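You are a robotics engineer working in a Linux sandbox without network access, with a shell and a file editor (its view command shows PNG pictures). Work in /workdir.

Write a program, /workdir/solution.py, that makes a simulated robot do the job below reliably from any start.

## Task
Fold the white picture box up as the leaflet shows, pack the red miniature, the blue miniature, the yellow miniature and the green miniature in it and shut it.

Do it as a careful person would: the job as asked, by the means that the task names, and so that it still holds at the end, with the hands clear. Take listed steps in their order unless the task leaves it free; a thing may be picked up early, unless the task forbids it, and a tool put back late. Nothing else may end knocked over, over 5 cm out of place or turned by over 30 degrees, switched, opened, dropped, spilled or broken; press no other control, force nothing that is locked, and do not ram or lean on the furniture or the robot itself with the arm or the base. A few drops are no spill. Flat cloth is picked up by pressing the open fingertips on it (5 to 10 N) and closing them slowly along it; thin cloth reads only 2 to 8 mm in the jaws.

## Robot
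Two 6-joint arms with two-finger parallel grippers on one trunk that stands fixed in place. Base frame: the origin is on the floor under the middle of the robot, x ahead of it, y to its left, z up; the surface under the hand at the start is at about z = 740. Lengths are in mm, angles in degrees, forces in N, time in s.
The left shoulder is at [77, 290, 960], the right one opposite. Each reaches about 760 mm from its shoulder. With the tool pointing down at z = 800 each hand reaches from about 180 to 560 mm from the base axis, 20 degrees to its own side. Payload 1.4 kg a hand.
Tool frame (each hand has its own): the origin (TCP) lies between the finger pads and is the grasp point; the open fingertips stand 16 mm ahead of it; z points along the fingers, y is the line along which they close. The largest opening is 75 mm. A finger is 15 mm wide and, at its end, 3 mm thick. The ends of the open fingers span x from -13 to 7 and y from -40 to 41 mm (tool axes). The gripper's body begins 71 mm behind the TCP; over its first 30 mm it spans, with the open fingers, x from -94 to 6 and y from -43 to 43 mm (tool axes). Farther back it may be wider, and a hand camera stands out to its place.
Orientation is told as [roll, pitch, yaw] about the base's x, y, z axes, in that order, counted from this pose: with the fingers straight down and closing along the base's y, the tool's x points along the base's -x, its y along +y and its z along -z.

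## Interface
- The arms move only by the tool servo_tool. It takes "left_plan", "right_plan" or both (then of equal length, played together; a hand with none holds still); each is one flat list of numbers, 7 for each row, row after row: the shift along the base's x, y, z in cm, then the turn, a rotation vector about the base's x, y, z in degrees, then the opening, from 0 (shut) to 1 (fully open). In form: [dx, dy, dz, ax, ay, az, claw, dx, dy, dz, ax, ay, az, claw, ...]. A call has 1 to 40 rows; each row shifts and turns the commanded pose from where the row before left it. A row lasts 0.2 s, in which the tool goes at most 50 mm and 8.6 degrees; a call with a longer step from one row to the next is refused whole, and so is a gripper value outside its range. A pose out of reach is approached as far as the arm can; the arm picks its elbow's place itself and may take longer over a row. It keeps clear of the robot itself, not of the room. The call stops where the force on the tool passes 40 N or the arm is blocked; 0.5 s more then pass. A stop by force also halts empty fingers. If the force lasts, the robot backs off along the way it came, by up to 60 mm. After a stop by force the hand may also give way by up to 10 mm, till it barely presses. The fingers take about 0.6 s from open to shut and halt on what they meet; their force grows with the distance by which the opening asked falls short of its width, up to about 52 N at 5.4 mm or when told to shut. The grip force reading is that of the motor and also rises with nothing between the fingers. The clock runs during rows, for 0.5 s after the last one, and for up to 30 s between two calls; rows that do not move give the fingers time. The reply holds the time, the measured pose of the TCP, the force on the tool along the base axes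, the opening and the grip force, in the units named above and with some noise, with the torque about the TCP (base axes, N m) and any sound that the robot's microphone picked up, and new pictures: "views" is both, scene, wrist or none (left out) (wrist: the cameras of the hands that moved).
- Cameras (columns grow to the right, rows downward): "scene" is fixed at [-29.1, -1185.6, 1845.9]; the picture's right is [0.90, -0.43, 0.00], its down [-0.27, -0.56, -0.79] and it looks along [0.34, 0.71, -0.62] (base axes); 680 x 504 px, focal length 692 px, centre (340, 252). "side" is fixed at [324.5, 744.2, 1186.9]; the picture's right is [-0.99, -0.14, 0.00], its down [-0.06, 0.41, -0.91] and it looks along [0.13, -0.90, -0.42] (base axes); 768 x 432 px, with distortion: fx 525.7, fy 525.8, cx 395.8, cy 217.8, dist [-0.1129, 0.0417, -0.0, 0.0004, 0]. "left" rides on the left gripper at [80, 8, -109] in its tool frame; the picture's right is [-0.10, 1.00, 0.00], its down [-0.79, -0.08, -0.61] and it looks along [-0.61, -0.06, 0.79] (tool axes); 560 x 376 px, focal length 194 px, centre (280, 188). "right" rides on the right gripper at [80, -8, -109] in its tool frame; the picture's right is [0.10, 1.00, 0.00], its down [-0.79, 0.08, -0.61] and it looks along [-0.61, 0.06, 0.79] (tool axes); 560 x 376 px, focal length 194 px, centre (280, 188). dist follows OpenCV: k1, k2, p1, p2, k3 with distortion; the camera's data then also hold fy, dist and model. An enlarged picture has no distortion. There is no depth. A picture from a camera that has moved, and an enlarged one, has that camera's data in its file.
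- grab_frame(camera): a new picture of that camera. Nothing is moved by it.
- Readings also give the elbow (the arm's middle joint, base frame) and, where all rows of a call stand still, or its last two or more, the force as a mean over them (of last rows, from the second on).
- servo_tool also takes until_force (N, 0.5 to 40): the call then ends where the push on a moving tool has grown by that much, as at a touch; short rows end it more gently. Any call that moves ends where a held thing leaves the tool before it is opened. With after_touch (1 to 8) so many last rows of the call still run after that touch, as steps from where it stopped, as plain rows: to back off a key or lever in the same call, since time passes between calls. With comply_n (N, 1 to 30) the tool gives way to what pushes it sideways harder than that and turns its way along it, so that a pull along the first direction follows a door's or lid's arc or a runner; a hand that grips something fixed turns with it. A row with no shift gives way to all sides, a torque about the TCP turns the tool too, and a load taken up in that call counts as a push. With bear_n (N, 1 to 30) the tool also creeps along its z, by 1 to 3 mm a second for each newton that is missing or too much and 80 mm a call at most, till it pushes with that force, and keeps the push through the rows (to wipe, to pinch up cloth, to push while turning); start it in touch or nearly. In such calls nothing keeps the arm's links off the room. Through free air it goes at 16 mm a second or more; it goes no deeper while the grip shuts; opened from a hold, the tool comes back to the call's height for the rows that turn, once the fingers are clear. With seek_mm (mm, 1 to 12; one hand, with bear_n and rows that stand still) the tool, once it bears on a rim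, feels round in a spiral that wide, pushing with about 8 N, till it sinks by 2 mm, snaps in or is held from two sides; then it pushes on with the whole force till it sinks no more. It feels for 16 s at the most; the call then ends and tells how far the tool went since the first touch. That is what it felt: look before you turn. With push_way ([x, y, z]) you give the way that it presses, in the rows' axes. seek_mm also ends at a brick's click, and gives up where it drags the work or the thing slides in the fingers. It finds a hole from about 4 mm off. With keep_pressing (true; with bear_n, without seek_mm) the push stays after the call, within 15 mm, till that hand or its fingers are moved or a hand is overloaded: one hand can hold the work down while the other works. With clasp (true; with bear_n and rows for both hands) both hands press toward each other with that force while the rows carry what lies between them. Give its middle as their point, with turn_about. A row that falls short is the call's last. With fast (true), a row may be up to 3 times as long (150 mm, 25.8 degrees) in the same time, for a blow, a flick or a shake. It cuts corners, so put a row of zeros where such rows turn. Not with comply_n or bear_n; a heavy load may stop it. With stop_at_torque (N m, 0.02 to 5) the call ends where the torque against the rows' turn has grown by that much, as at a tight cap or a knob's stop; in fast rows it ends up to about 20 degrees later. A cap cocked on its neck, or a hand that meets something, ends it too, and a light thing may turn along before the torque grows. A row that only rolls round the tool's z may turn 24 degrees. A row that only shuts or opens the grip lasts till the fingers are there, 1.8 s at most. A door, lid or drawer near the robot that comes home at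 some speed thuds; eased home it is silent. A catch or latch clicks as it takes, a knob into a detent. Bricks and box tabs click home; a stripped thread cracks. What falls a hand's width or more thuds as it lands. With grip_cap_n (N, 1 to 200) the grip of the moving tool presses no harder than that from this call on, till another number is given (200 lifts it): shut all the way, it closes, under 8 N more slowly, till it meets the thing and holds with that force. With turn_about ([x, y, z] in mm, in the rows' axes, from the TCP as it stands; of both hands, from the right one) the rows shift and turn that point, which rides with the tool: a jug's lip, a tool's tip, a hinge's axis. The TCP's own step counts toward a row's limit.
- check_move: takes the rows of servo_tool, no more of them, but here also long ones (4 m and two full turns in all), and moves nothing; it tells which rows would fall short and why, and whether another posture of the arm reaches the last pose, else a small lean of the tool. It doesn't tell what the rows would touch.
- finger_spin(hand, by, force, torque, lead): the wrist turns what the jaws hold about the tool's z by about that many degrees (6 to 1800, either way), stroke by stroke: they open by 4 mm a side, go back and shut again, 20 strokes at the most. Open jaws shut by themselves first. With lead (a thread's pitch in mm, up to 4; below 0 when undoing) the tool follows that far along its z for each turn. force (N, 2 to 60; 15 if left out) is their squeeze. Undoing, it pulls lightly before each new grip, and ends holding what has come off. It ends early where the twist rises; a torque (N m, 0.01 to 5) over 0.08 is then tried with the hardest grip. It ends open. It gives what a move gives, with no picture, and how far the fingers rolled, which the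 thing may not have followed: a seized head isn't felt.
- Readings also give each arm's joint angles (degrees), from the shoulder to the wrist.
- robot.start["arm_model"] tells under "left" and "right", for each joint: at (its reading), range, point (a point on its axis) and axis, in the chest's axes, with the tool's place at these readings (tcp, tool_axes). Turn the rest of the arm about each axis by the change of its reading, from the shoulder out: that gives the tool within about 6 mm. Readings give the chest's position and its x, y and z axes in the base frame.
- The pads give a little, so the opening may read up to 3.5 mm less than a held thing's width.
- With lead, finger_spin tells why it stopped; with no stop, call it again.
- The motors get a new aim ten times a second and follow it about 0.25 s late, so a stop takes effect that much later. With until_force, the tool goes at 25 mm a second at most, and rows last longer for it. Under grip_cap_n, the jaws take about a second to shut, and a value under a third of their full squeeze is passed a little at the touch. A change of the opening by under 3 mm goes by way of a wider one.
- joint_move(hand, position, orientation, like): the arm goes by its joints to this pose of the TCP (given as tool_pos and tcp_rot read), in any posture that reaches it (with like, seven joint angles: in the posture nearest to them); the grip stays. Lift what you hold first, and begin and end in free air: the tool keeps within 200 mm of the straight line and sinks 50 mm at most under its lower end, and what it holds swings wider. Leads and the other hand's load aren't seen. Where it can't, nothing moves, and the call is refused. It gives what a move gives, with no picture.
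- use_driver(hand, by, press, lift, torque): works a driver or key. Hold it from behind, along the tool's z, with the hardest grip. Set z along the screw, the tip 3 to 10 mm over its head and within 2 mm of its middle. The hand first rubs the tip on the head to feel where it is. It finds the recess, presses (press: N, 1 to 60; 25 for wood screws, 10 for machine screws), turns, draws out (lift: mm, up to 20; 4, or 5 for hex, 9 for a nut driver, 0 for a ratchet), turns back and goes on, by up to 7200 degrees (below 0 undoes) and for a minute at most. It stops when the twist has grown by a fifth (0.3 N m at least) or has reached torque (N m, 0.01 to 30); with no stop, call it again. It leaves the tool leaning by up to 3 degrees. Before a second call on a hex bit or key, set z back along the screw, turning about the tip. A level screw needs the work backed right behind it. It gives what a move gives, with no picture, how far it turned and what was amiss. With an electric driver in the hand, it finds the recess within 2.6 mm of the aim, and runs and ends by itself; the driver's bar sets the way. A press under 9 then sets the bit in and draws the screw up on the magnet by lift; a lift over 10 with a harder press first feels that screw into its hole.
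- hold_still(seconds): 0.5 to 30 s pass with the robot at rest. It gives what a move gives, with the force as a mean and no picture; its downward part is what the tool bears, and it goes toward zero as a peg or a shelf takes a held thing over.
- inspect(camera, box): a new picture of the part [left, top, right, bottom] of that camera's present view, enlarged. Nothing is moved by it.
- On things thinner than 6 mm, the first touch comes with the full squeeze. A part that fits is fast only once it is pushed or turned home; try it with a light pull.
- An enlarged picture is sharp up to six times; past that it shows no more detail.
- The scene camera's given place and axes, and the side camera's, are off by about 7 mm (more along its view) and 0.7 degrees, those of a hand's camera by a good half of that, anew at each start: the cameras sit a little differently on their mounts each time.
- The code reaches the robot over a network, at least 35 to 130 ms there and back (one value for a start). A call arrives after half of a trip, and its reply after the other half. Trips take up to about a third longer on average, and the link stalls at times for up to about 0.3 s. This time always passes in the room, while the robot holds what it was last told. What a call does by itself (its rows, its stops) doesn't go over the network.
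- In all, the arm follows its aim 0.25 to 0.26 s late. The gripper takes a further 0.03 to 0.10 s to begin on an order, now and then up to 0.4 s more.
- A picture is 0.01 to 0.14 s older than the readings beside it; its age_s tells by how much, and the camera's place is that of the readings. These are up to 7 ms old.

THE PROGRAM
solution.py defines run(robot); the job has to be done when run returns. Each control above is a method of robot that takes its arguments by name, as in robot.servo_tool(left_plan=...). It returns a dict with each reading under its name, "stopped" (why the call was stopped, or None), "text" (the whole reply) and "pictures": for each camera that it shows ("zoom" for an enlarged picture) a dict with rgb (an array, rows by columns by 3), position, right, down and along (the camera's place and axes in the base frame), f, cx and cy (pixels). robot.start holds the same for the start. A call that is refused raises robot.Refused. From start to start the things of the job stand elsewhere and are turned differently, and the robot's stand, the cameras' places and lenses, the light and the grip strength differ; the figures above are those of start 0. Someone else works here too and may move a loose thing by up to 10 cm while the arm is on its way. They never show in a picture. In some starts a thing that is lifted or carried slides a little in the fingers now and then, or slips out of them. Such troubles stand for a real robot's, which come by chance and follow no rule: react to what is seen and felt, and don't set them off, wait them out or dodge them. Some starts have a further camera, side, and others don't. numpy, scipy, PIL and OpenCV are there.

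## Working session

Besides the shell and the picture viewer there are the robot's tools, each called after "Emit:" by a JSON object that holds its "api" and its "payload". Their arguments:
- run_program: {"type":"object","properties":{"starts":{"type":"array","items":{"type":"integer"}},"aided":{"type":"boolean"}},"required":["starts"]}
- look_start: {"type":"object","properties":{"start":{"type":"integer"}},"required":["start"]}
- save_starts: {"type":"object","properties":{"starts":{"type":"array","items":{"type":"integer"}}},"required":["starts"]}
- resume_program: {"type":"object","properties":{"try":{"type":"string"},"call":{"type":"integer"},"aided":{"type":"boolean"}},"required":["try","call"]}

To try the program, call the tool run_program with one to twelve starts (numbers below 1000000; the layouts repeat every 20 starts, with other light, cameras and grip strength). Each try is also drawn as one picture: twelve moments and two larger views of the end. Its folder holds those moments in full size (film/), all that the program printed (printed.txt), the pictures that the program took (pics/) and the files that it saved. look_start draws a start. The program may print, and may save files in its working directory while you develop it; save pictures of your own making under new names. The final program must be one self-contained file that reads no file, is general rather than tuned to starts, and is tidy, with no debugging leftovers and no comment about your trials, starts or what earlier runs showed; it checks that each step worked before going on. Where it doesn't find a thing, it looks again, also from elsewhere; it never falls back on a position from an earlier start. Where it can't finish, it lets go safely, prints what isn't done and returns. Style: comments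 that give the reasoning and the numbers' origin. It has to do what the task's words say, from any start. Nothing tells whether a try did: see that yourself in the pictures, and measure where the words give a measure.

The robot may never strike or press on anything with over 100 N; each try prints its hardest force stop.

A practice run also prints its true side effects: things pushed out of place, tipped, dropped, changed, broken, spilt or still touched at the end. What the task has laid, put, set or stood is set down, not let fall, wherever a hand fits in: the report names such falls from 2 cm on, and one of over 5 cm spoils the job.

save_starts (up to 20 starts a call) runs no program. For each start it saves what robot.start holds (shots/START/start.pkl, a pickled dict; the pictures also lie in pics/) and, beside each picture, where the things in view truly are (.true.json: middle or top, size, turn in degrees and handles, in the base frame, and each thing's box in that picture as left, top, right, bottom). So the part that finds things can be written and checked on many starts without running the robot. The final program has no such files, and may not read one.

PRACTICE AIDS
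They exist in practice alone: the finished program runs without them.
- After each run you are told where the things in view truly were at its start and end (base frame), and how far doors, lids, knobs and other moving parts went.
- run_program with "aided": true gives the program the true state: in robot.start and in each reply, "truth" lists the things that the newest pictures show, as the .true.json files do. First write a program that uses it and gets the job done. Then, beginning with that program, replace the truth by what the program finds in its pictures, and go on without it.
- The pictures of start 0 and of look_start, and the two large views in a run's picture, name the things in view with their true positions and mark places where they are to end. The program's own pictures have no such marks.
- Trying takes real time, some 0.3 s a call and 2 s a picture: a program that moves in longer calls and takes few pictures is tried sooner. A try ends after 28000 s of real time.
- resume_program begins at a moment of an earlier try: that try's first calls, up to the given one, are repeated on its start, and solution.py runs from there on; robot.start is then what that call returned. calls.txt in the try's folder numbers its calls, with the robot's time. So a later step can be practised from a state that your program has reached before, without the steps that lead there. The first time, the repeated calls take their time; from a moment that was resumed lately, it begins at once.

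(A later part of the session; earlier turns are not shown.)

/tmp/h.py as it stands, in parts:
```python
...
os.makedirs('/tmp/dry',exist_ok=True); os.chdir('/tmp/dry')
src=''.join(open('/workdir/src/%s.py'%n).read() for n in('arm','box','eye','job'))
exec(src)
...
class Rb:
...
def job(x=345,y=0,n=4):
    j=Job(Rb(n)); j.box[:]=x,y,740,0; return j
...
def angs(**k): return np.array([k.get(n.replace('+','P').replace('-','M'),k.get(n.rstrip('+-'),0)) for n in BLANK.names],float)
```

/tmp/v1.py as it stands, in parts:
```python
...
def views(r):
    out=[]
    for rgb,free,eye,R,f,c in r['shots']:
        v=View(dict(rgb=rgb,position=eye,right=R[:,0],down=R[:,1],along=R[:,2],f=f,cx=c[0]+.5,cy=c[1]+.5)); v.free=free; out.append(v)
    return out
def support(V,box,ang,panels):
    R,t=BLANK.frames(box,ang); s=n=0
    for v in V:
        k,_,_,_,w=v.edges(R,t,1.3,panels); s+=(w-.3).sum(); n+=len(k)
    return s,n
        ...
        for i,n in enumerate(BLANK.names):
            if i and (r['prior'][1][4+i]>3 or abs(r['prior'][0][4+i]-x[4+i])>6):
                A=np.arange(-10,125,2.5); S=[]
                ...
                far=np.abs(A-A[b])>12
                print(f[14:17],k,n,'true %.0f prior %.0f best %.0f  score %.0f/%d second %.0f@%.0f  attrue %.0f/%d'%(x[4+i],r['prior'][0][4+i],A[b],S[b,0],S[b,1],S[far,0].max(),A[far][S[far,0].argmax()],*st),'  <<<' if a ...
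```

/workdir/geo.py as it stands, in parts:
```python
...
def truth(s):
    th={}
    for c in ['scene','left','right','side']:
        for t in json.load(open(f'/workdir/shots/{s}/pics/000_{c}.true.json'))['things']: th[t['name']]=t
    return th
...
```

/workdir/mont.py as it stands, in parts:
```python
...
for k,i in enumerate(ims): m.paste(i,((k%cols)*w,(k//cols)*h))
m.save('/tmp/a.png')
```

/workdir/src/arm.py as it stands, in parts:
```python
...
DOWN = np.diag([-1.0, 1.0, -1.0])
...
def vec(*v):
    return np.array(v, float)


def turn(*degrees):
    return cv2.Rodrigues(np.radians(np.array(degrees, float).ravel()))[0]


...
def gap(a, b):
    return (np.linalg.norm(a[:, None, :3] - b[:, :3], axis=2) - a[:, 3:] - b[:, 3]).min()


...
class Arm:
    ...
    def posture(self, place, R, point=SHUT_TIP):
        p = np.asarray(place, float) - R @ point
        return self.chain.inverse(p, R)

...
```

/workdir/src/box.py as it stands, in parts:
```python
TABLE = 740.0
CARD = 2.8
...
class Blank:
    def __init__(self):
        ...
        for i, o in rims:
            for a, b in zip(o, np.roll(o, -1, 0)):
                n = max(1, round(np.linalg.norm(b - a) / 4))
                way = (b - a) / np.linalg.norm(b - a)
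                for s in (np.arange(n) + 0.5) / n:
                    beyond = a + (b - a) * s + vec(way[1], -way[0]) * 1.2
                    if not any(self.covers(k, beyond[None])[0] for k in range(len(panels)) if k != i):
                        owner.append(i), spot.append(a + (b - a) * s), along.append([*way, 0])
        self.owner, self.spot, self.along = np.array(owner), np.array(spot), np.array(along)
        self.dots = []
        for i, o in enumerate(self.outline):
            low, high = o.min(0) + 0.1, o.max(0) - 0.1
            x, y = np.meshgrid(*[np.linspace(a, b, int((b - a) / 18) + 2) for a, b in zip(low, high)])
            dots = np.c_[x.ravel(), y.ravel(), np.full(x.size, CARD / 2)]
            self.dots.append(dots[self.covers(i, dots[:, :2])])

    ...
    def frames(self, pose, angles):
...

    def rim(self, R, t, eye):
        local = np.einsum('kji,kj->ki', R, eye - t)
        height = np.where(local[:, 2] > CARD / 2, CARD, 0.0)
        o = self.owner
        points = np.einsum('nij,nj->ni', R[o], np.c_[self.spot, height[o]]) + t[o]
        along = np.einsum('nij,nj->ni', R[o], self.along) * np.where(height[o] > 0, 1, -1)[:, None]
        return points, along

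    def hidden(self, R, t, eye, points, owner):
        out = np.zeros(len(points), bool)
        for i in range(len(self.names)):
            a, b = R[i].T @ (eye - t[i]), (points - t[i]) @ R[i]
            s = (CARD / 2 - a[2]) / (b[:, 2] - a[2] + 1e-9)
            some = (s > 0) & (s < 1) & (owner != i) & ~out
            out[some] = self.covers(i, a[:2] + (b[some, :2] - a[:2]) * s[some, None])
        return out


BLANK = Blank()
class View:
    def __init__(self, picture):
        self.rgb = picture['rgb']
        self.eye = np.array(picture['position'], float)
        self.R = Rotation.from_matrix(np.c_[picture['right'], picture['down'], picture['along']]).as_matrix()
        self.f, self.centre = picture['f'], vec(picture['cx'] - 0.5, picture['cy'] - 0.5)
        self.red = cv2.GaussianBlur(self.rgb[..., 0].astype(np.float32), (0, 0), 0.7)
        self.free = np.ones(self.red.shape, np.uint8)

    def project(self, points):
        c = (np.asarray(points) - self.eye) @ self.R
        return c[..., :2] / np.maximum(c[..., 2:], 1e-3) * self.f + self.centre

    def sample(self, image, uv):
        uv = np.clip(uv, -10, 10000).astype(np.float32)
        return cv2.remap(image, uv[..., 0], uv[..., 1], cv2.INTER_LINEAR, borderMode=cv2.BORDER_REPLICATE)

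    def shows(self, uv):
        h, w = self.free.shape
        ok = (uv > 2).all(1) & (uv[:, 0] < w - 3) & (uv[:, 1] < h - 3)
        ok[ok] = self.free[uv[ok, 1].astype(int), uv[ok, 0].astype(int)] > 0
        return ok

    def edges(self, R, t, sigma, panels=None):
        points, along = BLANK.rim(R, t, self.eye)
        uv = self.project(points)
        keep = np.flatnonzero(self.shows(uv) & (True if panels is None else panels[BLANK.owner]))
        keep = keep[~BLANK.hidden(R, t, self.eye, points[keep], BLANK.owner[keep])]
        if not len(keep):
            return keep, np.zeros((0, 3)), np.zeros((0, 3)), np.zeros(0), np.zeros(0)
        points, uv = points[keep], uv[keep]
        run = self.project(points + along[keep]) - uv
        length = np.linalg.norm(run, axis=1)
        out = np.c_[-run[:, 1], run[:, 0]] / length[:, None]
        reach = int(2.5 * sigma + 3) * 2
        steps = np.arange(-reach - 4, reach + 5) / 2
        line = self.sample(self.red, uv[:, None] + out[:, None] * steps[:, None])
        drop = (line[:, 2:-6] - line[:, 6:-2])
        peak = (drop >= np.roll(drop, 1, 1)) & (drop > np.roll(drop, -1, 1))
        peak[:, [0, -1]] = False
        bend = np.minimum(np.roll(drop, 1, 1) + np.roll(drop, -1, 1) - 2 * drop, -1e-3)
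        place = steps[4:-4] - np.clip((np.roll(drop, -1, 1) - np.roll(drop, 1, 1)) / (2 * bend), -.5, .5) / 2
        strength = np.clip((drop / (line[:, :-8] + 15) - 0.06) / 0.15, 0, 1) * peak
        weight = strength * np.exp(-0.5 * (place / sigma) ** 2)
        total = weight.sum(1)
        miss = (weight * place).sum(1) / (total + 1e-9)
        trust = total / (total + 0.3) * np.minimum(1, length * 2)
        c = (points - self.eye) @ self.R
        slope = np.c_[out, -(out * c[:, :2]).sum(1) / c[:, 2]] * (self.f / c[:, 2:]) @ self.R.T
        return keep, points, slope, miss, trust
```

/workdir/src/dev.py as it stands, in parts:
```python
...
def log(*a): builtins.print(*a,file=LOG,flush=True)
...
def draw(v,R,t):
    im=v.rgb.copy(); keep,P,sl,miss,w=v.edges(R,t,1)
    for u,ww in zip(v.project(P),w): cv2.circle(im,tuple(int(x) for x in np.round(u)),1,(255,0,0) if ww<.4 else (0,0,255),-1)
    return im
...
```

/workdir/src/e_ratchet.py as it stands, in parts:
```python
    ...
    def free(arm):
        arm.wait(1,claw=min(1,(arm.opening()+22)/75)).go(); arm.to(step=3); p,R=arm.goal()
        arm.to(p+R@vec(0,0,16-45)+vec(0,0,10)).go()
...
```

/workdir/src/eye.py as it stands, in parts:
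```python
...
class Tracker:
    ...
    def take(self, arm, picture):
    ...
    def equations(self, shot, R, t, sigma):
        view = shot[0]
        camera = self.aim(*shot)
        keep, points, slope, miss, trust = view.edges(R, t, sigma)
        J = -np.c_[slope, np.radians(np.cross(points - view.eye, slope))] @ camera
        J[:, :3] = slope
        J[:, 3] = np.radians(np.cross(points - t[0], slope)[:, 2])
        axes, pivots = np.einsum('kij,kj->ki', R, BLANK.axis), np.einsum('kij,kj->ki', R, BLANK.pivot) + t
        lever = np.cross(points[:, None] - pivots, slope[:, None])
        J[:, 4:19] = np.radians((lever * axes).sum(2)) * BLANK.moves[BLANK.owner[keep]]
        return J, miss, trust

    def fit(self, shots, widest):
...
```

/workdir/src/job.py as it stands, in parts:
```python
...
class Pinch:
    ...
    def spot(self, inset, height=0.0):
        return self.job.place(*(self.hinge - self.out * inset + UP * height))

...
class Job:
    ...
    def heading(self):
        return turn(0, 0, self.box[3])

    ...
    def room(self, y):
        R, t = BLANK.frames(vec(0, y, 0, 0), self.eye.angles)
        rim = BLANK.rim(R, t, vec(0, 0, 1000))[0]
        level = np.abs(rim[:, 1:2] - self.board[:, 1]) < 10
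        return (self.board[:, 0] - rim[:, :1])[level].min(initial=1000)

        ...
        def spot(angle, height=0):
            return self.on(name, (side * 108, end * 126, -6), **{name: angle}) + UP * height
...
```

```bash
cd /workdir; cat > /tmp/v2.py <<'E'
import sys; args=sys.argv[1:]; __name__='x'
exec(open('/tmp/v1.py').read())
ims=[]
for a in args:
    run,k,n=a.split(':'); r=pickle.load(open(glob.glob('/workdir/runs/%s*/rec.pkl'%run)[0],'rb'))[int(k)]; v=views(r)[0]; x=r['x']
    R,t=BLANK.frames(x[:4],x[4:]); keep,P,sl,miss,w=v.edges(R,t,1.3,BLANK.moves[:,BLANK.names.index(n)])
    uv=v.project(P); c=(uv.min(0)+uv.max(0))/2; h=max(45,(uv.max(0)-uv.min(0)).max()/2+12); z=400/(2*h)
    M=np.array([[z,0,200-z*c[0]],[0,z,200-z*c[1]]]); im=cv2.warpAffine(v.rgb,M,(400,400),flags=cv2.INTER_CUBIC)
    for u,ww in zip(uv@M[:,:2].T+M[:,2],w): cv2.circle(im,tuple(int(q) for q in u.round()),1,(255,0,0) if ww<.4 else (0,0,255),-1)
    cv2.putText(im,a,(4,14),0,.5,(255,255,0)); ims.append(im)
while len(ims)%4: ims.append(ims[0]*0)
cv2.imwrite('/tmp/a.png',np.vstack([np.hstack(ims[i:i+4]) for i in range(0,len(ims),4)])[...,::-1])
E
python3 /tmp/v2.py 056:9:ear+ 056:11:ear- 056:15:heel- 068:4:heel- 067:5:wing+ 068:11:wing- 067:9:flap 067:1:front
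```

```text
(no output)
```

View /tmp/a.png

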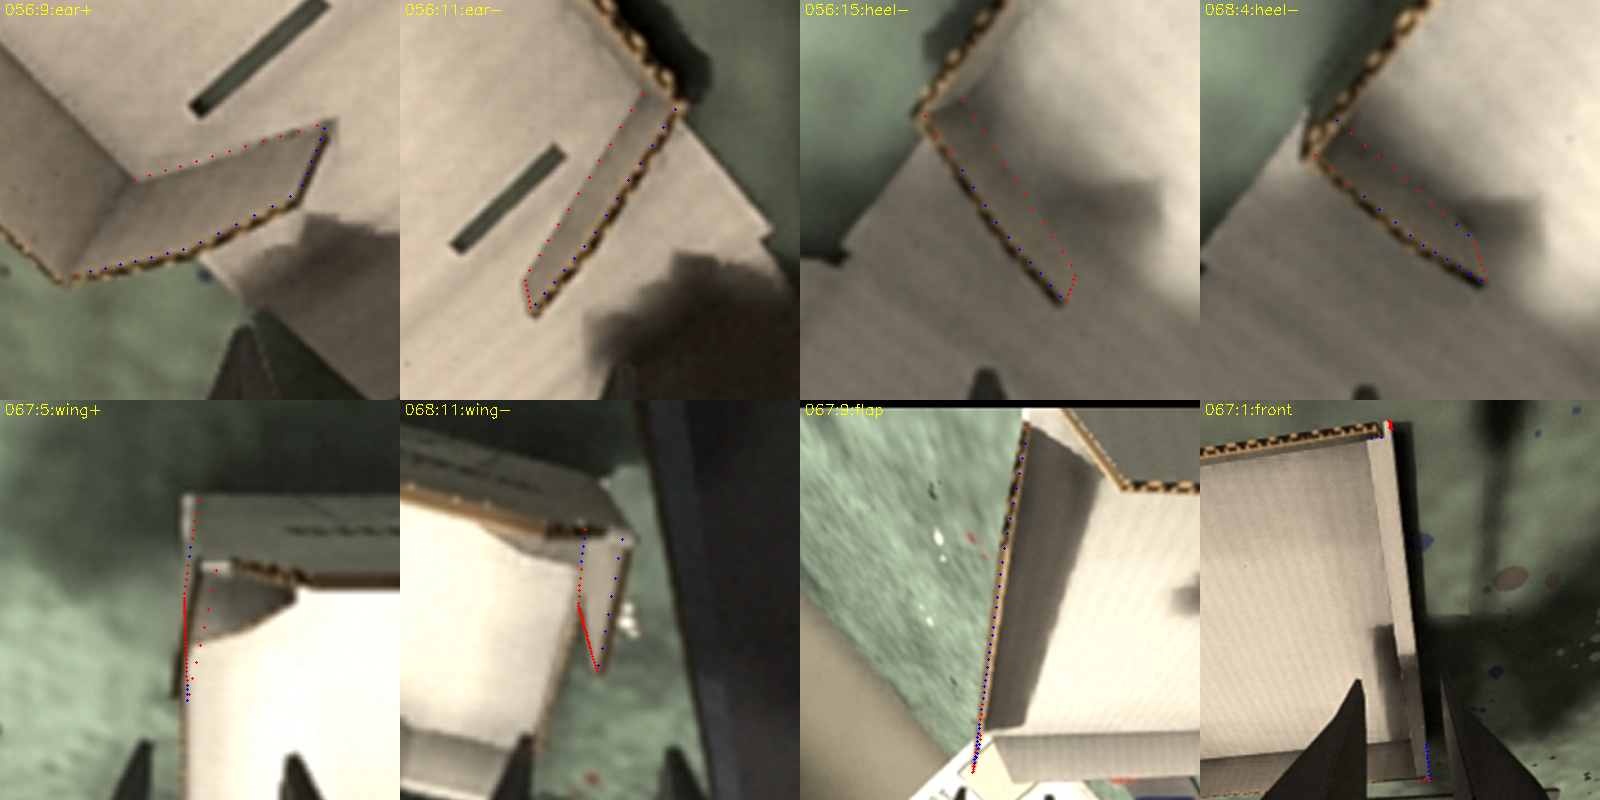

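```bash
cd /workdir; python3 - <<'E'
s=open('/workdir/src/box.py').read()
s=s.replace("""        self.owner, self.spot, self.along = np.array(owner), np.array(spot), np.array(along)
""","""        self.cut = len(owner)
        self.hinge = []
        for i, o in list(enumerate(self.outline))[1:]:
            axis = self.axis[i, :2]
            run = o @ axis
            root = run[np.argsort((o - self.pivot[i, :2]) @ (-axis[1], axis[0]))[:2]]
            for s in np.arange(root.min() + 3, root.max(), 6):
                owner.append(self.parent[i]), spot.append(self.pivot[i, :2] + axis * s), along.append([*axis, 0])
                self.hinge.append(i)
        self.owner, self.spot, self.along = np.array(owner), np.array(spot), np.array(along)
""")
old=s[s.index("    def rim(self"):s.index("    def hidden(self")]
s=s.replace(old,'''    def rim(self, R, t, eye):
        inside = np.einsum('kji,kj->ki', R, eye - t)[:, 2] > CARD / 2
        o, cut = self.owner, np.arange(len(self.owner)) < self.cut
        points = np.einsum('nij,nj->ni', R[o], np.c_[self.spot, np.full(len(o), CARD / 2)]) + t[o]
        along = np.einsum('nij,nj->ni', R[o], self.along)
        band = np.where(cut, (np.cross(along, R[o, :, 2]) * (eye - points)).sum(1), 0)
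        face = np.where(inside[o], 1, -1)[:, None]
        points[cut] += (R[o, :, 2] * face)[cut] * CARD / 2
        a, b = R[o[~cut], :, 2], R[self.hinge, :, 2]
        bend = (a * b).sum(1)
        valley = inside[o[~cut]] & inside[self.hinge]
        points[~cut] += (a + b) * np.where(valley, 1 / np.maximum(1 + bend, 0.5), -0.8)[:, None] * CARD / 2
        return points, along * face, band, np.r_[cut[cut], bend < 0.85]

''')
old=s[s.index("    def edges(self"):]
s=s.replace(old,'''    def edges(self, R, t, sigma, panels=None):
        points, along, band, sharp = BLANK.rim(R, t, self.eye)
        uv = self.project(points)
        cut = np.arange(len(uv)) < BLANK.cut
        keep = np.flatnonzero(self.shows(uv) & sharp & (True if panels is None else panels[BLANK.owner]))
        keep = keep[~BLANK.hidden(R, t, self.eye, points[keep], np.where(cut, BLANK.owner, -1)[keep])]
        if not len(keep):
            return keep, np.zeros((0, 3)), np.zeros((0, 3)), np.zeros(0), np.zeros(0), np.zeros(0)
        points, uv = points[keep], uv[keep]
        run = self.project(points + along[keep]) - uv
        length = np.linalg.norm(run, axis=1)
        out = np.c_[-run[:, 1], run[:, 0]] / length[:, None]
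        reach = int(2.5 * sigma + 3) * 2
        steps = np.arange(-reach - 4, reach + 5) / 2
        line = self.sample(self.smooth, uv[:, None] + out[:, None] * steps[:, None])
        fall = line[:, 2:-6] - line[:, 6:-2]
        level = np.maximum(line[:, :-8], line[:, 8:]).mean(2) + 15
        wide = band[keep] * CARD * self.f / ((points - self.eye) ** 2).sum(1) > 0.8
        drop = np.sqrt((fall ** 2).mean(2))
        flat = cut[keep] & (points[:, 2] < TABLE + 9)
        drop[flat] = fall[flat, :, 0]
        drop[wide] = fall[wide, :, 2]
        peak = (drop >= np.roll(drop, 1, 1)) & (drop > np.roll(drop, -1, 1))
        peak[:, [0, -1]] = False
        bend = np.minimum(np.roll(drop, 1, 1) + np.roll(drop, -1, 1) - 2 * drop, -1e-3)
        place = steps[4:-4] - np.clip((np.roll(drop, -1, 1) - np.roll(drop, 1, 1)) / (2 * bend), -.5, .5) / 2
        strength = np.clip((drop / level - 0.05) / 0.12, 0, 1) * peak
        weight = strength * np.exp(-0.5 * (place / sigma) ** 2)
        total = weight.sum(1)
        miss = (weight * place).sum(1) / (total + 1e-9)
        c = (points - self.eye) @ self.R
        slope = np.c_[out, -(out * c[:, :2]).sum(1) / c[:, 2]] * (self.f / c[:, 2:]) @ self.R.T
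        return keep, points, slope, miss, total / (total + 0.3), np.minimum(1, length * 2)
''')
s=s.replace("self.red = cv2.GaussianBlur(self.rgb[..., 0].astype(np.float32), (0, 0), 0.7)","self.smooth = cv2.GaussianBlur(self.rgb.astype(np.float32), (0, 0), 0.7)").replace("np.ones(self.red.shape, np.uint8)","np.ones(self.rgb.shape[:2], np.uint8)")
open('/workdir/src/box.py','w').write(s)
s=open('/workdir/src/eye.py').read()
s=s.replace("keep, points, slope, miss, trust = view.edges(R, t, sigma)","keep, points, slope, miss, trust, size = view.edges(R, t, sigma)").replace("        return J, miss, trust\n","        return J, miss, trust * size\n")
open('/workdir/src/eye.py','w').write(s)
s=open('/workdir/src/dev.py').read()
s=s.replace("keep,P,sl,miss,w=v.edges(R,t,1)","keep,P,sl,miss,w,_=v.edges(R,t,1)")
open('/workdir/src/dev.py','w').write(s)
s=open('/tmp/v1.py').read()
s=s.replace("k,_,_,_,w=v.edges(R,t,1.3,panels); s+=(w-.3).sum()","k,_,_,_,w,z=v.edges(R,t,1.3,panels); s+=((w-.3)*z).sum()")
s=s.replace("if i and (r","if i and (f[14:17]>'055') and (r")
s=s.replace("                print(f[14:17]","                if abs(A[b]-x[4+i])>6 or S[b,0]-S[far,0].max()<4: print(f[14:17]")
open('/tmp/v1.py','w').write(s)
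s=open('/tmp/v2.py').read().replace("miss,w=v","miss,w,_=v"); open('/tmp/v2.py','w').write(s)
E
python3 /tmp/v1.py; python3 /tmp/v2.py 056:9:ear+ 056:11:ear- 056:15:heel- 068:4:heel- 067:5:base 068:11:base 067:9:base 067:1:base
```

```text
056 15 heel- true 78 prior 78 best 78  score 2/31 second -2@110  attrue 2/31 
057 1 front true 93 prior -0 best 100  score 38/190 second 33@85  attrue 17/179   <<<
057 1 top true 38 prior -0 best 30  score 22/109 second 19@42  attrue 10/116   <<<
057 1 inner true 32 prior 1 best 40  score 12/72 second 4@22  attrue -3/67   <<<
057 1 ear- true 105 prior 77 best 82  score 3/30 second 0@122  attrue -1/3   <<<
058 1 top true 7 prior -0 best 8  score 2/4 second 1@122  attrue 2/4 
059 2 ear+ true 80 prior 72 best 78  score 10/32 second 6@50  attrue 10/32 
062 2 side+ true 89 prior 82 best 88  score 7/68 second 7@122  attrue 9/67 
062 2 ear+ true 93 prior 78 best 50  score 4/11 second 2@32  attrue 0/1   <<<
064 2 front true 45 prior 5 best 42  score 6/147 second 2@30  attrue 2/149 
064 2 top true 34 prior 3 best 122  score 8/36 second 3@32  attrue -4/122   <<<
064 2 inner true 79 prior 2 best 20  score 1/46 second -1@78  attrue -9/90   <<<
064 2 ear- true 78 prior 86 best 68  score -1/10 second -1@80  attrue -1/10   <<<
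065 0 top true 69 prior 3 best 50  score 15/60 second 14@35  attrue 10/63   <<<
065 0 inner true 107 prior 2 best 50  score 13/52 second 7@62  attrue 6/52   <<<
065 0 ear+ true 90 prior 78 best 65  score 2/12 second 1@42  attrue 0/2   <<<
065 1 top true 78 prior 69 best 85  score 10/58 second 5@98  attrue 6/57   <<<
066 0 top true 77 prior 69 best 90  score 27/136 second 23@55  attrue 8/103   <<<
066 0 inner true 101 prior 107 best 112  score 17/84 second 5@48  attrue -9/53   <<<
067 1 top true 90 prior 77 best 102  score 29/81 second 14@65  attrue 7/33   <<<
067 1 inner true 89 prior 101 best 100  score 21/46 second 10@85  attrue 0/0   <<<
067 7 wing- true 88 prior 85 best 90  score 10/52 second 7@72  attrue 10/52 
067 9 flap true 75 prior 72 best 82  score 17/53 second -2@65  attrue 11/53   <<<
068 0 top true 90 prior 77 best 102  score 28/81 second 14@65  attrue 8/33   <<<
068 0 inner true 89 prior 101 best 100  score 21/46 second 11@85  attrue 0/0   <<<
068 4 heel- true 91 prior 92 best 90  score 4/30 second 0@2  attrue 4/30 
068 7 back true 4 prior 50 best 40  score -2/101 second -7@28  attrue -34/161   <<<
068 7 lid true 15 prior 12 best 68  score -8/90 second -10@40  attrue -30/139   <<<
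068 9 wing+ true 0 prior 85 best 0  score 8/25 second 5@12  attrue 8/25 
068 13 flap true 74 prior 72 best 62  score 1/36 second -5@50  attrue -9/40   <<<
068 15 wing+ true -7 prior -0 best 20  score 15/57 second 13@35  attrue 3/25   <<<Traceback (most recent call last):
  File "/tmp/v2.py", line 7, in <module>
    uv=v.project(P); c=(uv.min(0)+uv.max(0))/2; h=max(45,(uv.max(0)-uv.min(0)).max()/2+12); z=400/(2*h)
                        ~~~~~~^^^
    return umr_minimum(a, axis, None, out, keepdims, initial, where)
ValueError: zero-size array to reduction operation minimum which has no identity
```

View /tmp/a.png

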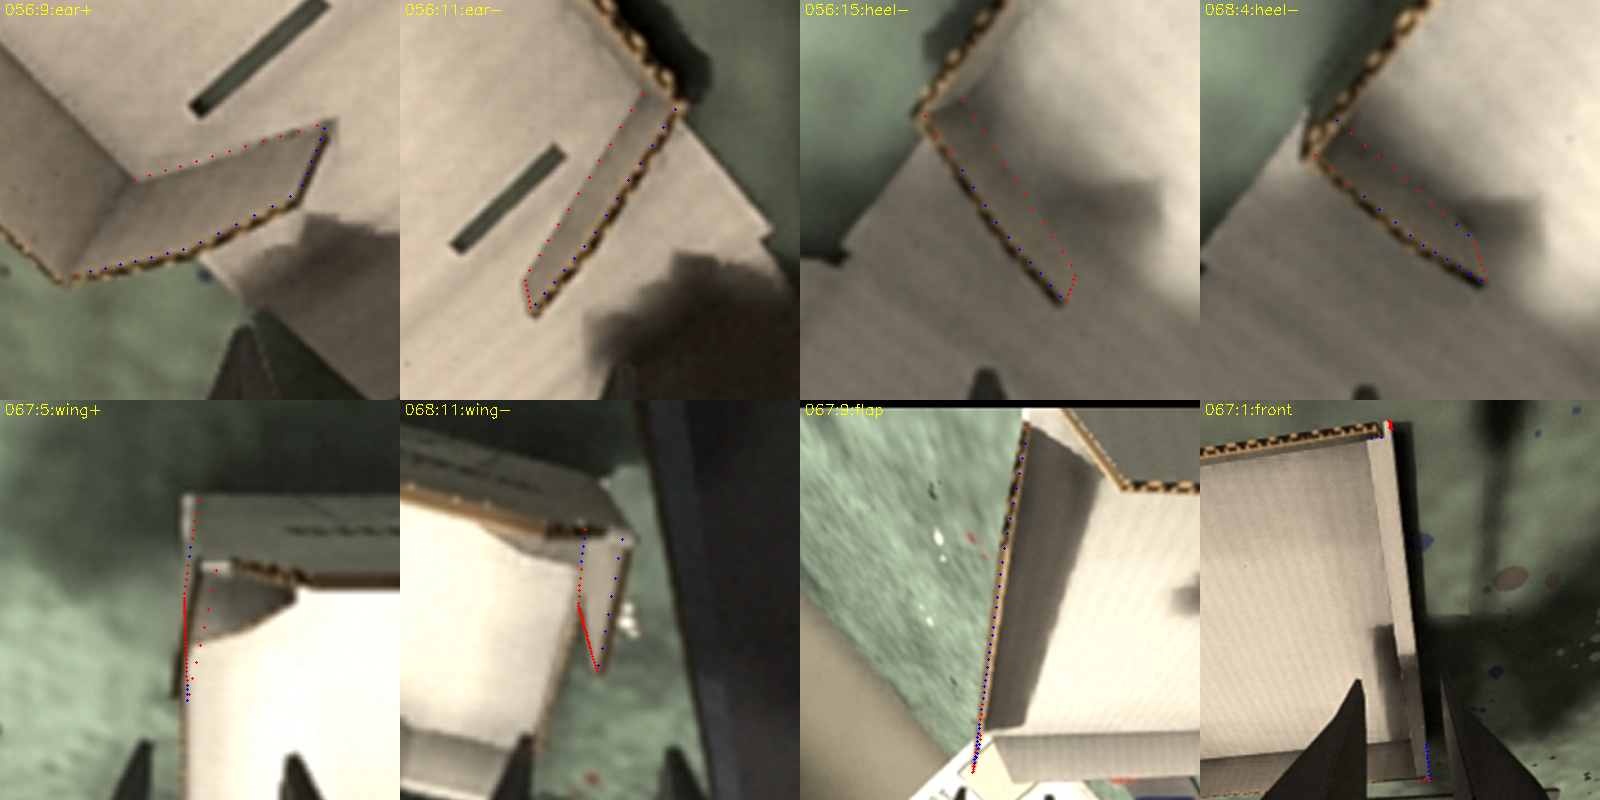

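```bash
cd /workdir; cat > /tmp/p1.py <<'E'
exec(open('/tmp/h.py').read())
sys.path.insert(0,'/workdir'); import geo
A=angs(side=90,ear=90,heel=90,front=90,top=90,inner=90,back=35,lid=13,wing=86,flap=68)
for n in range(20):
    j=job(n=n); T=geo.truth(n); minis=[(vec(*v['centre']),(v['yaw']+90)%180-90,v['size']) for k,v in T.items() if 'miniature' in k and 'goal' not in k]
    if n==0: print(minis[0])
    opts=[]
    for c,yaw,size in minis:
        yaw=(yaw+45)%90-45; o=[]
        for arm in (j.left,j.right):
            for tilt in range(0,45,3):
                R=turn(0,0,yaw)@turn(0,-tilt,0)@DOWN
                try:
                    qs=[arm.posture(vec(*c[:2],749+h)-turn(0,0,yaw)@vec(5+h*.3,0,0),R) for h in(0,50)]
                    if min(arm.chain.room(q) for q in qs)>3: o.append((arm,tilt,arm.chain.balls(qs[0],70)[12:])); break
                except Unreachable: pass
        opts.append(o)
    best=[]
    for x in range(330,441,15):
      for y in range(-100,121,55):
        for yaw in (0,-12,-24):
            j.box[:]=x,y,740,yaw
            card=np.vstack([d@R.T+t for d,R,t in zip(BLANK.dots,*BLANK.frames(j.box,A))]); card=np.c_[card,np.zeros(len(card))]
            tray=np.array([j.place(a,b,0) for a in(-93,93) for b in(-98,98)])
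            s=min(m[0][0] for m in minis)-45-tray[:,0].max()
            for o in opts:
                bo=-99
                for arm,tilt,balls in o:
                    g=gap(balls,card)-10
                    if g<bo or g<-20: continue
                    try:
                        for X,Y in((-39,-32),(39,32),(39,-32)):
                            q=arm.posture(j.place(X,Y,6),j.heading()@turn(0,-tilt,0)@DOWN); b=arm.chain.balls(q,58)[12:]
                            g=min(g,gap(b,card)-10,(b[:8,0]-b[:8,3]).min()-160,(arm.chain.room(q)-3)*5)
                    except Unreachable: g=-99
                    bo=max(bo,g)
                s=min(s,bo)
                if s<-20: break
            best.append((round(s),x,y,yaw))
    best.sort(reverse=True)
    print(n,'x%.0f y%.0f..%.0f'%(minis[0][0][0],min(m[0][1] for m in minis),max(m[0][1] for m in minis)),[min([t for _,t,_ in o],default=-1) for o in opts],best[0],[b for b in best if b[3]==0][0],sum(b[0]>0 for b in best))
E
time python3 /tmp/p1.py
```

```text
(array([628., -98., 754.]), -86.0, [50.0, 70.0, 16.0])
0 x628 y-98..148 [27, 36, 30, 21] (-2, 435, 10, 0) (-2, 435, 10, 0) 0
1 x534 y-114..132 [3, 12, 12, 6] (26, 360, -45, 0) (26, 360, -45, 0) 18
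2 x573 y170..415 [9, 6, 3, 3] (26, 390, 120, 0) (26, 390, 120, 0) 54
3 x576 y-104..142 [15, 24, 18, 9] (22, 405, 10, 0) (22, 405, 10, 0) 25
4 x573 y-113..131 [12, 27, 24, 18] (15, 420, 10, 0) (15, 420, 10, 0) 30
5 x540 y-216..29 [15, 9, 0, 0] (7, 360, -100, 0) (7, 360, -100, 0) 15
6 x576 y-21..225 [6, 12, 18, 24] (22, 405, 65, 0) (22, 405, 65, 0) 38
7 x535 y-43..201 [12, 15, 9, 6] (22, 375, 65, 0) (22, 375, 65, 0) 29
8 x538 y-103..143 [3, 9, 15, 6] (25, 375, 10, 0) (25, 375, 10, 0) 19
9 x537 y-104..141 [3, 9, 12, 3] (23, 360, 10, 0) (23, 360, 10, 0) 13
10 x558 y-174..69 [6, 9, 15, 6] (9, 375, -100, 0) (9, 375, -100, 0) 12
11 x579 y-86..160 [12, 18, 24, 15] (22, 405, 10, 0) (22, 405, 10, 0) 30
12 x590 y-141..104 [18, 24, 18, 9] (22, 405, -45, 0) (22, 405, -45, 0) 32
13 x543 y-177..68 [12, 15, 6, 0] (22, 360, -45, 0) (22, 360, -45, 0) 17
14 x560 y-136..106 [12, 15, 9, 0] (18, 360, 10, 0) (18, 360, 10, 0) 15
15 x568 y-39..206 [6, 12, 24, 24] (22, 405, 65, 0) (22, 405, 65, 0) 30
16 x635 y-192..53 [33, 36, 24, 18] (-2, 435, 10, -24) (-2, 435, -45, 0) 0
17 x594 y-131..114 [18, 24, 21, 12] (22, 405, 10, 0) (22, 405, 10, 0) 33
18 x553 y-229..17 [3, 6, 12, 15] (19, 360, -100, -12) (10, 390, -100, 0) 22
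19 x558 y-94..151 [6, 12, 18, 6] (19, 375, 10, 0) (19, 375, 10, 0) 22
real	0m53.813s
user	0m53.136s
sys	0m0.118s
```

```bash
cd /workdir
cat > /tmp/c1.py <<'E'
exec(open('/tmp/h.py').read())
sys.path.insert(0,'/workdir'); import geo
rows={}; ims=[]
for n in range(20):
    st=Rb(n).start; T=geo.truth(n)
    for cam in('scene','left','right'):
        v=View(st['pictures'][cam]); hsv=cv2.cvtColor(v.rgb,cv2.COLOR_RGB2HSV)
        for k,t in T.items():
            if 'miniature' in k and 'goal' not in k:
                g=np.array([(x,y,8) for x in np.linspace(-25,25,7) for y in np.linspace(-18,18,7)])+t['centre']; uv=v.project(g); ok=v.shows(uv)
                if ok.all():
                    p=hsv[uv[:,1].round().astype(int),uv[:,0].round().astype(int)].astype(float); p[:,0]=(p[:,0]+20)%180-20
                    rows.setdefault((k[:6],cam),[]).append(np.median(p,0))
    if n in(0,3,5,9,14,16): ims.append(np.hstack([cv2.resize(st['pictures'][c]['rgb'],(w,300)) for c,w in(('scene',405),('left',447))]))
for k,r in sorted(rows.items()): r=np.array(r); print(k,len(r),'H',np.percentile(r[:,0],(0,10,50,90,100)),'S',np.percentile(r[:,1],(0,10,50,100)),'V',np.percentile(r[:,2],(0,10,50,100)))
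cv2.imwrite('/tmp/a.png',np.vstack([np.hstack(ims[i:i+2]) for i in(0,2,4)])[...,::-1])
E
python3 /tmp/c1.py
```

```text
('blue m', 'left') 20 H [ 15.   22.4 111.  111.  112. ] S [ 29.   33.5 112.  160. ] V [ 25.   27.8 141.  174. ]
('blue m', 'right') 20 H [ 12.   20.   40.5 111.  111. ] S [ 30.   33.8  58.5 159. ] V [ 31.   36.8  54.  216. ]
('blue m', 'scene') 20 H [  5.   51.3 111.  113.  114. ] S [ 44.   94.2 136.  165. ] V [ 95.  109.5 143.  203. ]
('green ', 'left') 20 H [17.  23.  59.  67.1 70. ] S [ 11.   26.8  74.  124. ] V [ 24.   32.   91.5 169. ]
('green ', 'right') 20 H [14.  22.8 63.  68.5 74. ] S [ 32.   39.4 109.5 121. ] V [ 33.   36.6 117.  164. ]
('green ', 'scene') 20 H [15.  57.2 62.5 67.  70. ] S [ 45.   59.9  94.5 135. ] V [ 37.   78.6 134.5 190. ]
('red mi', 'left') 20 H [ 1.   1.9  3.  30.  43. ] S [ 35.   40.7 159.  185. ] V [ 21.   27.6 158.  207. ]
('red mi', 'right') 20 H [ 2.   2.  13.5 43.8 90. ] S [ 20.   23.9  66.5 175. ] V [ 24.   26.9  97.  232. ]
('red mi', 'scene') 20 H [ 2.   2.   3.  17.9 53. ] S [ 35.   47.6 155.  180. ] V [ 26.  129.6 169.  229. ]
('yellow', 'left') 20 H [16.  18.8 23.  38.7 48. ] S [ 15.   26.8  62.  197. ] V [ 22.   25.9  42.  216. ]
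('yellow', 'right') 20 H [15.  19.7 25.5 28.2 50. ] S [ 31.   49.7 145.  185. ] V [ 39.   40.8 180.  251. ]
('yellow', 'scene') 20 H [22.  22.  25.5 28.1 29. ] S [ 84.  111.3 159.5 195. ] V [105.  127.7 182.5 255. ]
```

View /tmp/a.png

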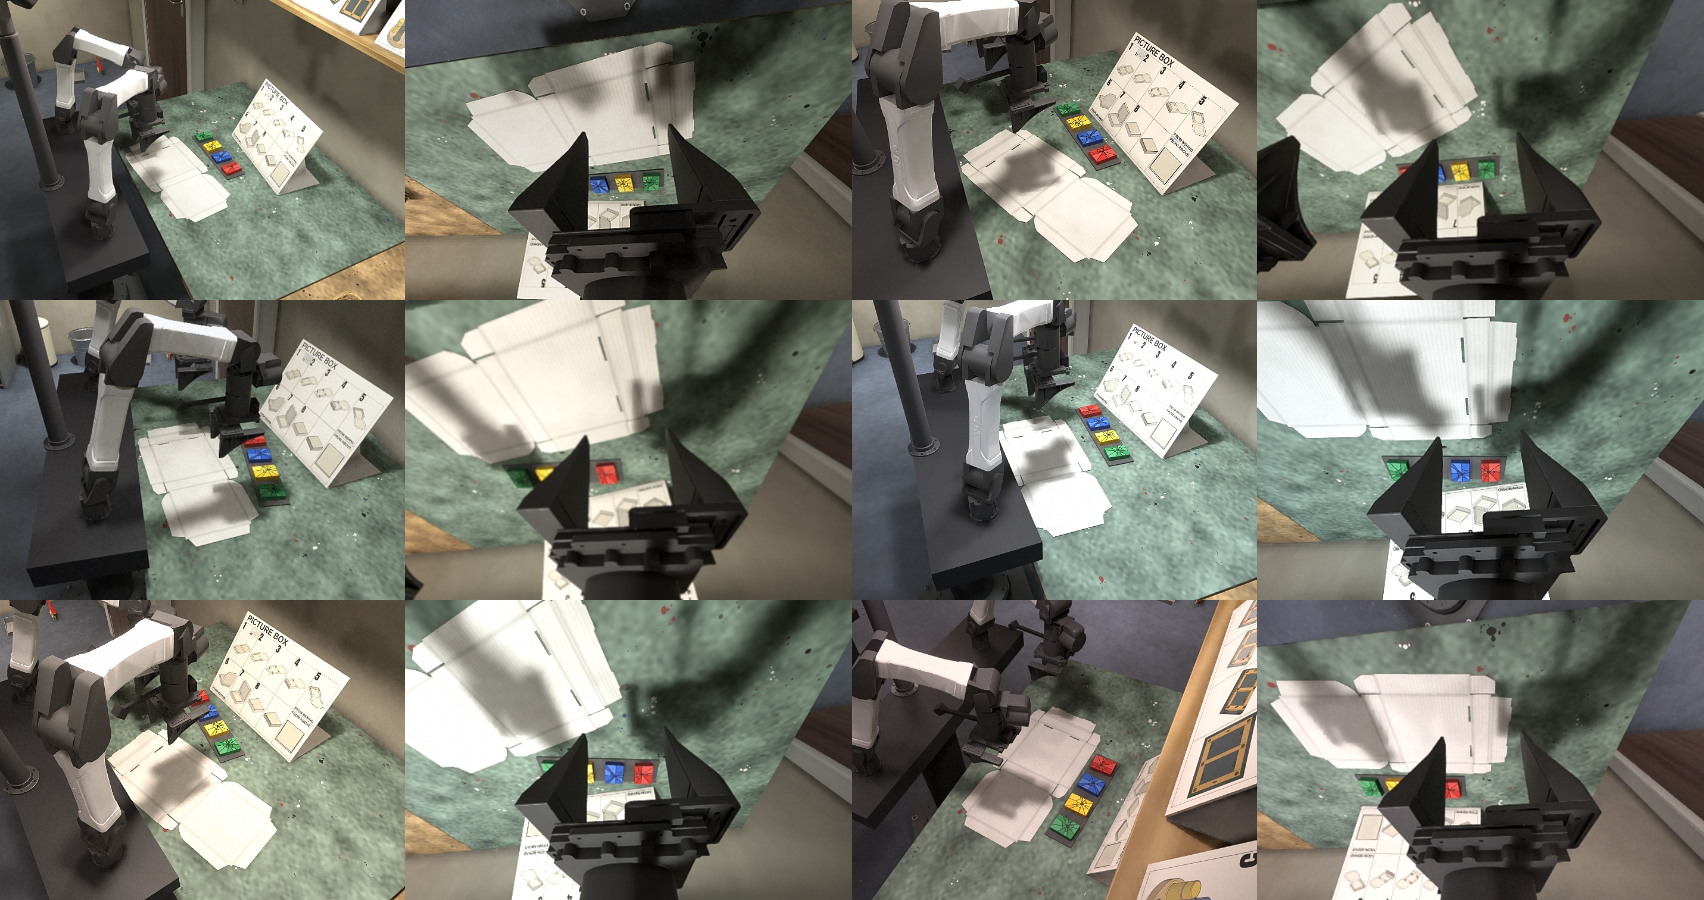

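```bash
cd /workdir; cat > src/find.py <<'E'


COLOURS = ('red', 'blue', 'yellow', 'green')
MINI = vec(70, 50, 16)
BOARD_TOP = TABLE + 6


def votes(view, thing):
    level = np.log(view.smooth + 8)
    red, blue = level[..., 0] - level[..., 1], level[..., 2] - level[..., 1]
    if thing == 'card':
        lit = view.smooth[..., 1] > 70
        return np.where(red < -0.06, -1, np.where(lit, 1, -0.2)).astype(np.float32) * view.free
    match = {'red': (red > 0.55) & (blue > -0.5),
             'blue': (blue > 0.25) & (blue - red > 0.6),
             'yellow': (blue < -0.62) & (np.abs(red - 0.15) < 0.25),
             'green': (red < -0.36) & (blue < -0.3) & (red + blue < -0.78)}[thing]
    whole = cv2.morphologyEx(match.astype(np.uint8), cv2.MORPH_CLOSE, np.ones((5, 5), np.uint8))
    return (whole * 2.0 - 1).astype(np.float32) * view.free


def silhouette(view, solids, shrink=1):
    inside = np.zeros(view.free[::shrink, ::shrink].shape, np.uint8)
    for corners in solids:
        if ((corners - view.eye) @ view.R[:, 2]).min() > 10:
            cv2.fillConvexPoly(inside, cv2.convexHull((view.project(corners) * 16 / shrink).astype(np.int32)), 1, shift=4)
    return inside > 0


def climb(score, pose, step):
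    best = score(pose)
    for _ in range(4):
        moves = [way * sign for way in np.diag(step) for sign in (1, -1)]
        while True:
            value, k = max((score(pose + move), k) for k, move in enumerate(moves))
            if value <= best:
                break
            best, pose = value, pose + moves[k]
        step = step / 2
    return best, pose


def find_box(views, angles, around, spread):
    R, t = BLANK.frames(vec(0, 0, 0, 0), angles)
    panels = [np.c_[o, np.full(len(o), CARD / 2)] @ R[i].T + t[i] for i, o in enumerate(BLANK.outline)]
    panels = [p for p in panels if np.ptp(p, axis=0).max() > 100]
    cards = [votes(view, 'card')[::3, ::3] * (np.linalg.norm(view.eye - (*around[:2], TABLE)) / view.f) ** 2 for view in views]

    def score(pose):
        heading = turn(0, 0, pose[2])
        solids = [p @ heading.T + (*pose[:2], TABLE) for p in panels]
        return sum(card[silhouette(view, solids, 3)].sum() for view, card in zip(views, cards))
    step = vec(30, 30, 12)
    grid = np.stack(np.meshgrid(*[np.arange(-(s // d), s // d + 1) * d for s, d in zip(spread, step)]), -1)
    likely = sorted(grid.reshape(-1, 3) + around, key=score)[-4:]
    return max((climb(score, pose, step / 2) for pose in likely), key=lambda found: found[0])[1]


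def mini_corners(pose):
    corners = np.array([(x, y, z) for x in (-.5, .5) for y in (-.5, .5) for z in (0, 1)]) * MINI
    return corners @ turn(0, 0, pose[3]).T + pose[:3]


def find_mini(view, colour, floor=BOARD_TOP):
    vote = votes(view, colour)
    _, _, stats, middles = cv2.connectedComponentsWithStats((vote > 0).astype(np.uint8))
    for k in 1 + np.argsort(-stats[1:, cv2.CC_STAT_AREA])[:6]:
        ray = view.R @ vec(*(middles[k] - view.centre) / view.f, 1)
        x, y, _ = view.eye + ray * (floor + 12 - view.eye[2]) / min(ray[2], -0.01)
        if not (200 < x < 780 and abs(y) < 550):
            continue
        def outline(pose):
            return silhouette(view, [mini_corners(vec(*pose[:2], floor, pose[2]))])
        if not 0.4 < stats[k, cv2.CC_STAT_AREA] / max(1, outline((x, y, 0)).sum()) < 1.7:
            continue
        best, pose = max((climb(lambda pose: vote[outline(pose)].sum(), vec(x, y, yaw), vec(4, 4, 8)) for yaw in (-40, 0, 40)),
                         key=lambda found: found[0])
        if best > 0.55 * outline(pose).sum():
            return vec(*pose[:2], floor, pose[2])
    return None
E
sed -i 's#src/eye.py src/job.py#src/eye.py src/find.py src/job.py#' mk; sed -i "s/'eye','job'/'eye','find','job'/" /tmp/h.py
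cat > /tmp/c2.py <<'E'
exec(open('/tmp/h.py').read())
sys.path.insert(0,'/workdir'); import geo,time
for n in range(20):
    j=job(n=n); st=j.robot.start; T=geo.truth(n); t0=time.time()
    V=[View(st['pictures']['scene'])]+[j.eye.take(a,st['pictures'][a.name])[0] for a in(j.left,j.right)]
    b=[v for k,v in T.items() if k.strip()=='white picture box'][0]; tb=vec(*b['centre'][:2],(b['yaw']+360)%360-180)
    e=find_box(V,np.zeros(15),vec(370,50,0),(150,240,48))-tb; s=''
    for c in COLOURS:
        m=[v for k,v in T.items() if k.startswith(c+' mini') and 'goal' not in k][0]; s+=' |'
        for v in V:
            p=find_mini(v,c); s+=' -' if p is None else ' %.0f,%.0f'%(np.linalg.norm(p[:2]-m['centre'][:2]),(p[3]-m['yaw'])%180-90)
    print(n,e.round(),s,'%.1fs'%(time.time()-t0))
E
python3 /tmp/c2.py
```

```text
0 [-11.   9.   1.]  | 11,4 - 2,-2 | - - 9,7 | 10,2 34,-3 - | - - - 1.2s
1 [-10. -23.   3.]  | 17,0 12,-4 - | 25,1 - - | 21,2 - 7,4 | - - - 1.2s
2 [ 3. -6.  2.]  | 9,-1 - - | - - - | 10,-2 6,0 - | - 5,7 134,-1 1.2s
3 [-6. -9.  0.]  | 26,2 - 34,-4 | 29,0 - - | 28,2 30,-2 - | 29,-6 32,-2 - 1.2s
4 [-10.  10.   5.]  | 30,-1 56,1 13,2 | 31,-4 - - | 34,-1 - - | 37,-5 29,3 - 1.2s
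5 [11. -4.  1.]  | - 20,0 - | 14,-4 - - | 15,-4 - 14,-4 | 16,-3 36,4 13,0 1.2s
6 [  4.  -6. -11.]  | 11,-2 31,0 - | - 32,-5 - | - - - | - - - 1.1s
7 [-6. 10. -0.]  | 11,-3 - 7,1 | - - - | - 33,5 - | - - - 1.1s
8 [ 5.  1. -0.]  | 4,1 11,1 - | 4,2 - - | 3,-1 - 4,-1 | 2,3 - 8,3 1.2s
9 [-8. 27.  2.]  | 55,1 24,0 - | 56,-6 23,-2 - | - - 29,9 | 49,1 - - 1.2s
10 [-4.  0.  2.]  | 11,0 - 14,-4 | 9,7 - 16,-1 | 10,2 - - | 12,2 - - 1.2s
11 [  6. -22.   0.]  | 31,-9 57,3 - | - - - | - - - | - - - 1.1s
12 [6. 5. 2.]  | 19,-1 10,1 - | 17,-4 - - | 14,1 - 35,-1 | 13,-3 - 30,1 1.2s
13 [-14.  14.   3.]  | 23,0 - - | - - - | 18,10 - 12,1 | - - 11,-2 1.2s
14 [ -1. -23.  -2.]  | - 16,4 - | - 19,6 - | 22,-6 - - | 21,-2 - - 1.2s
15 [-16.  16.   8.]  | 28,0 25,-2 74,0 | 28,5 - 67,5 | 26,-1 - 54,-2 | 25,4 - - 1.2s
16 [13. -3. -2.]  | 4,1 31,0 - | 1,-1 - - | 2,-6 - 23,4 | - - - 1.2s
17 [-2.  6.  0.]  | 21,1 5,3 - | - 9,-5 - | - - 23,-3 | - - 19,-1 1.2s
18 [-6. -8.  1.]  | - 58,-1 21,-1 | - - 18,3 | 24,11 - - | - - - 1.1s
19 [-10.   2.   1.]  | 37,-13 25,-2 - | - - - | 26,-3 - - | 26,-15 29,1 14,9 1.2s
```

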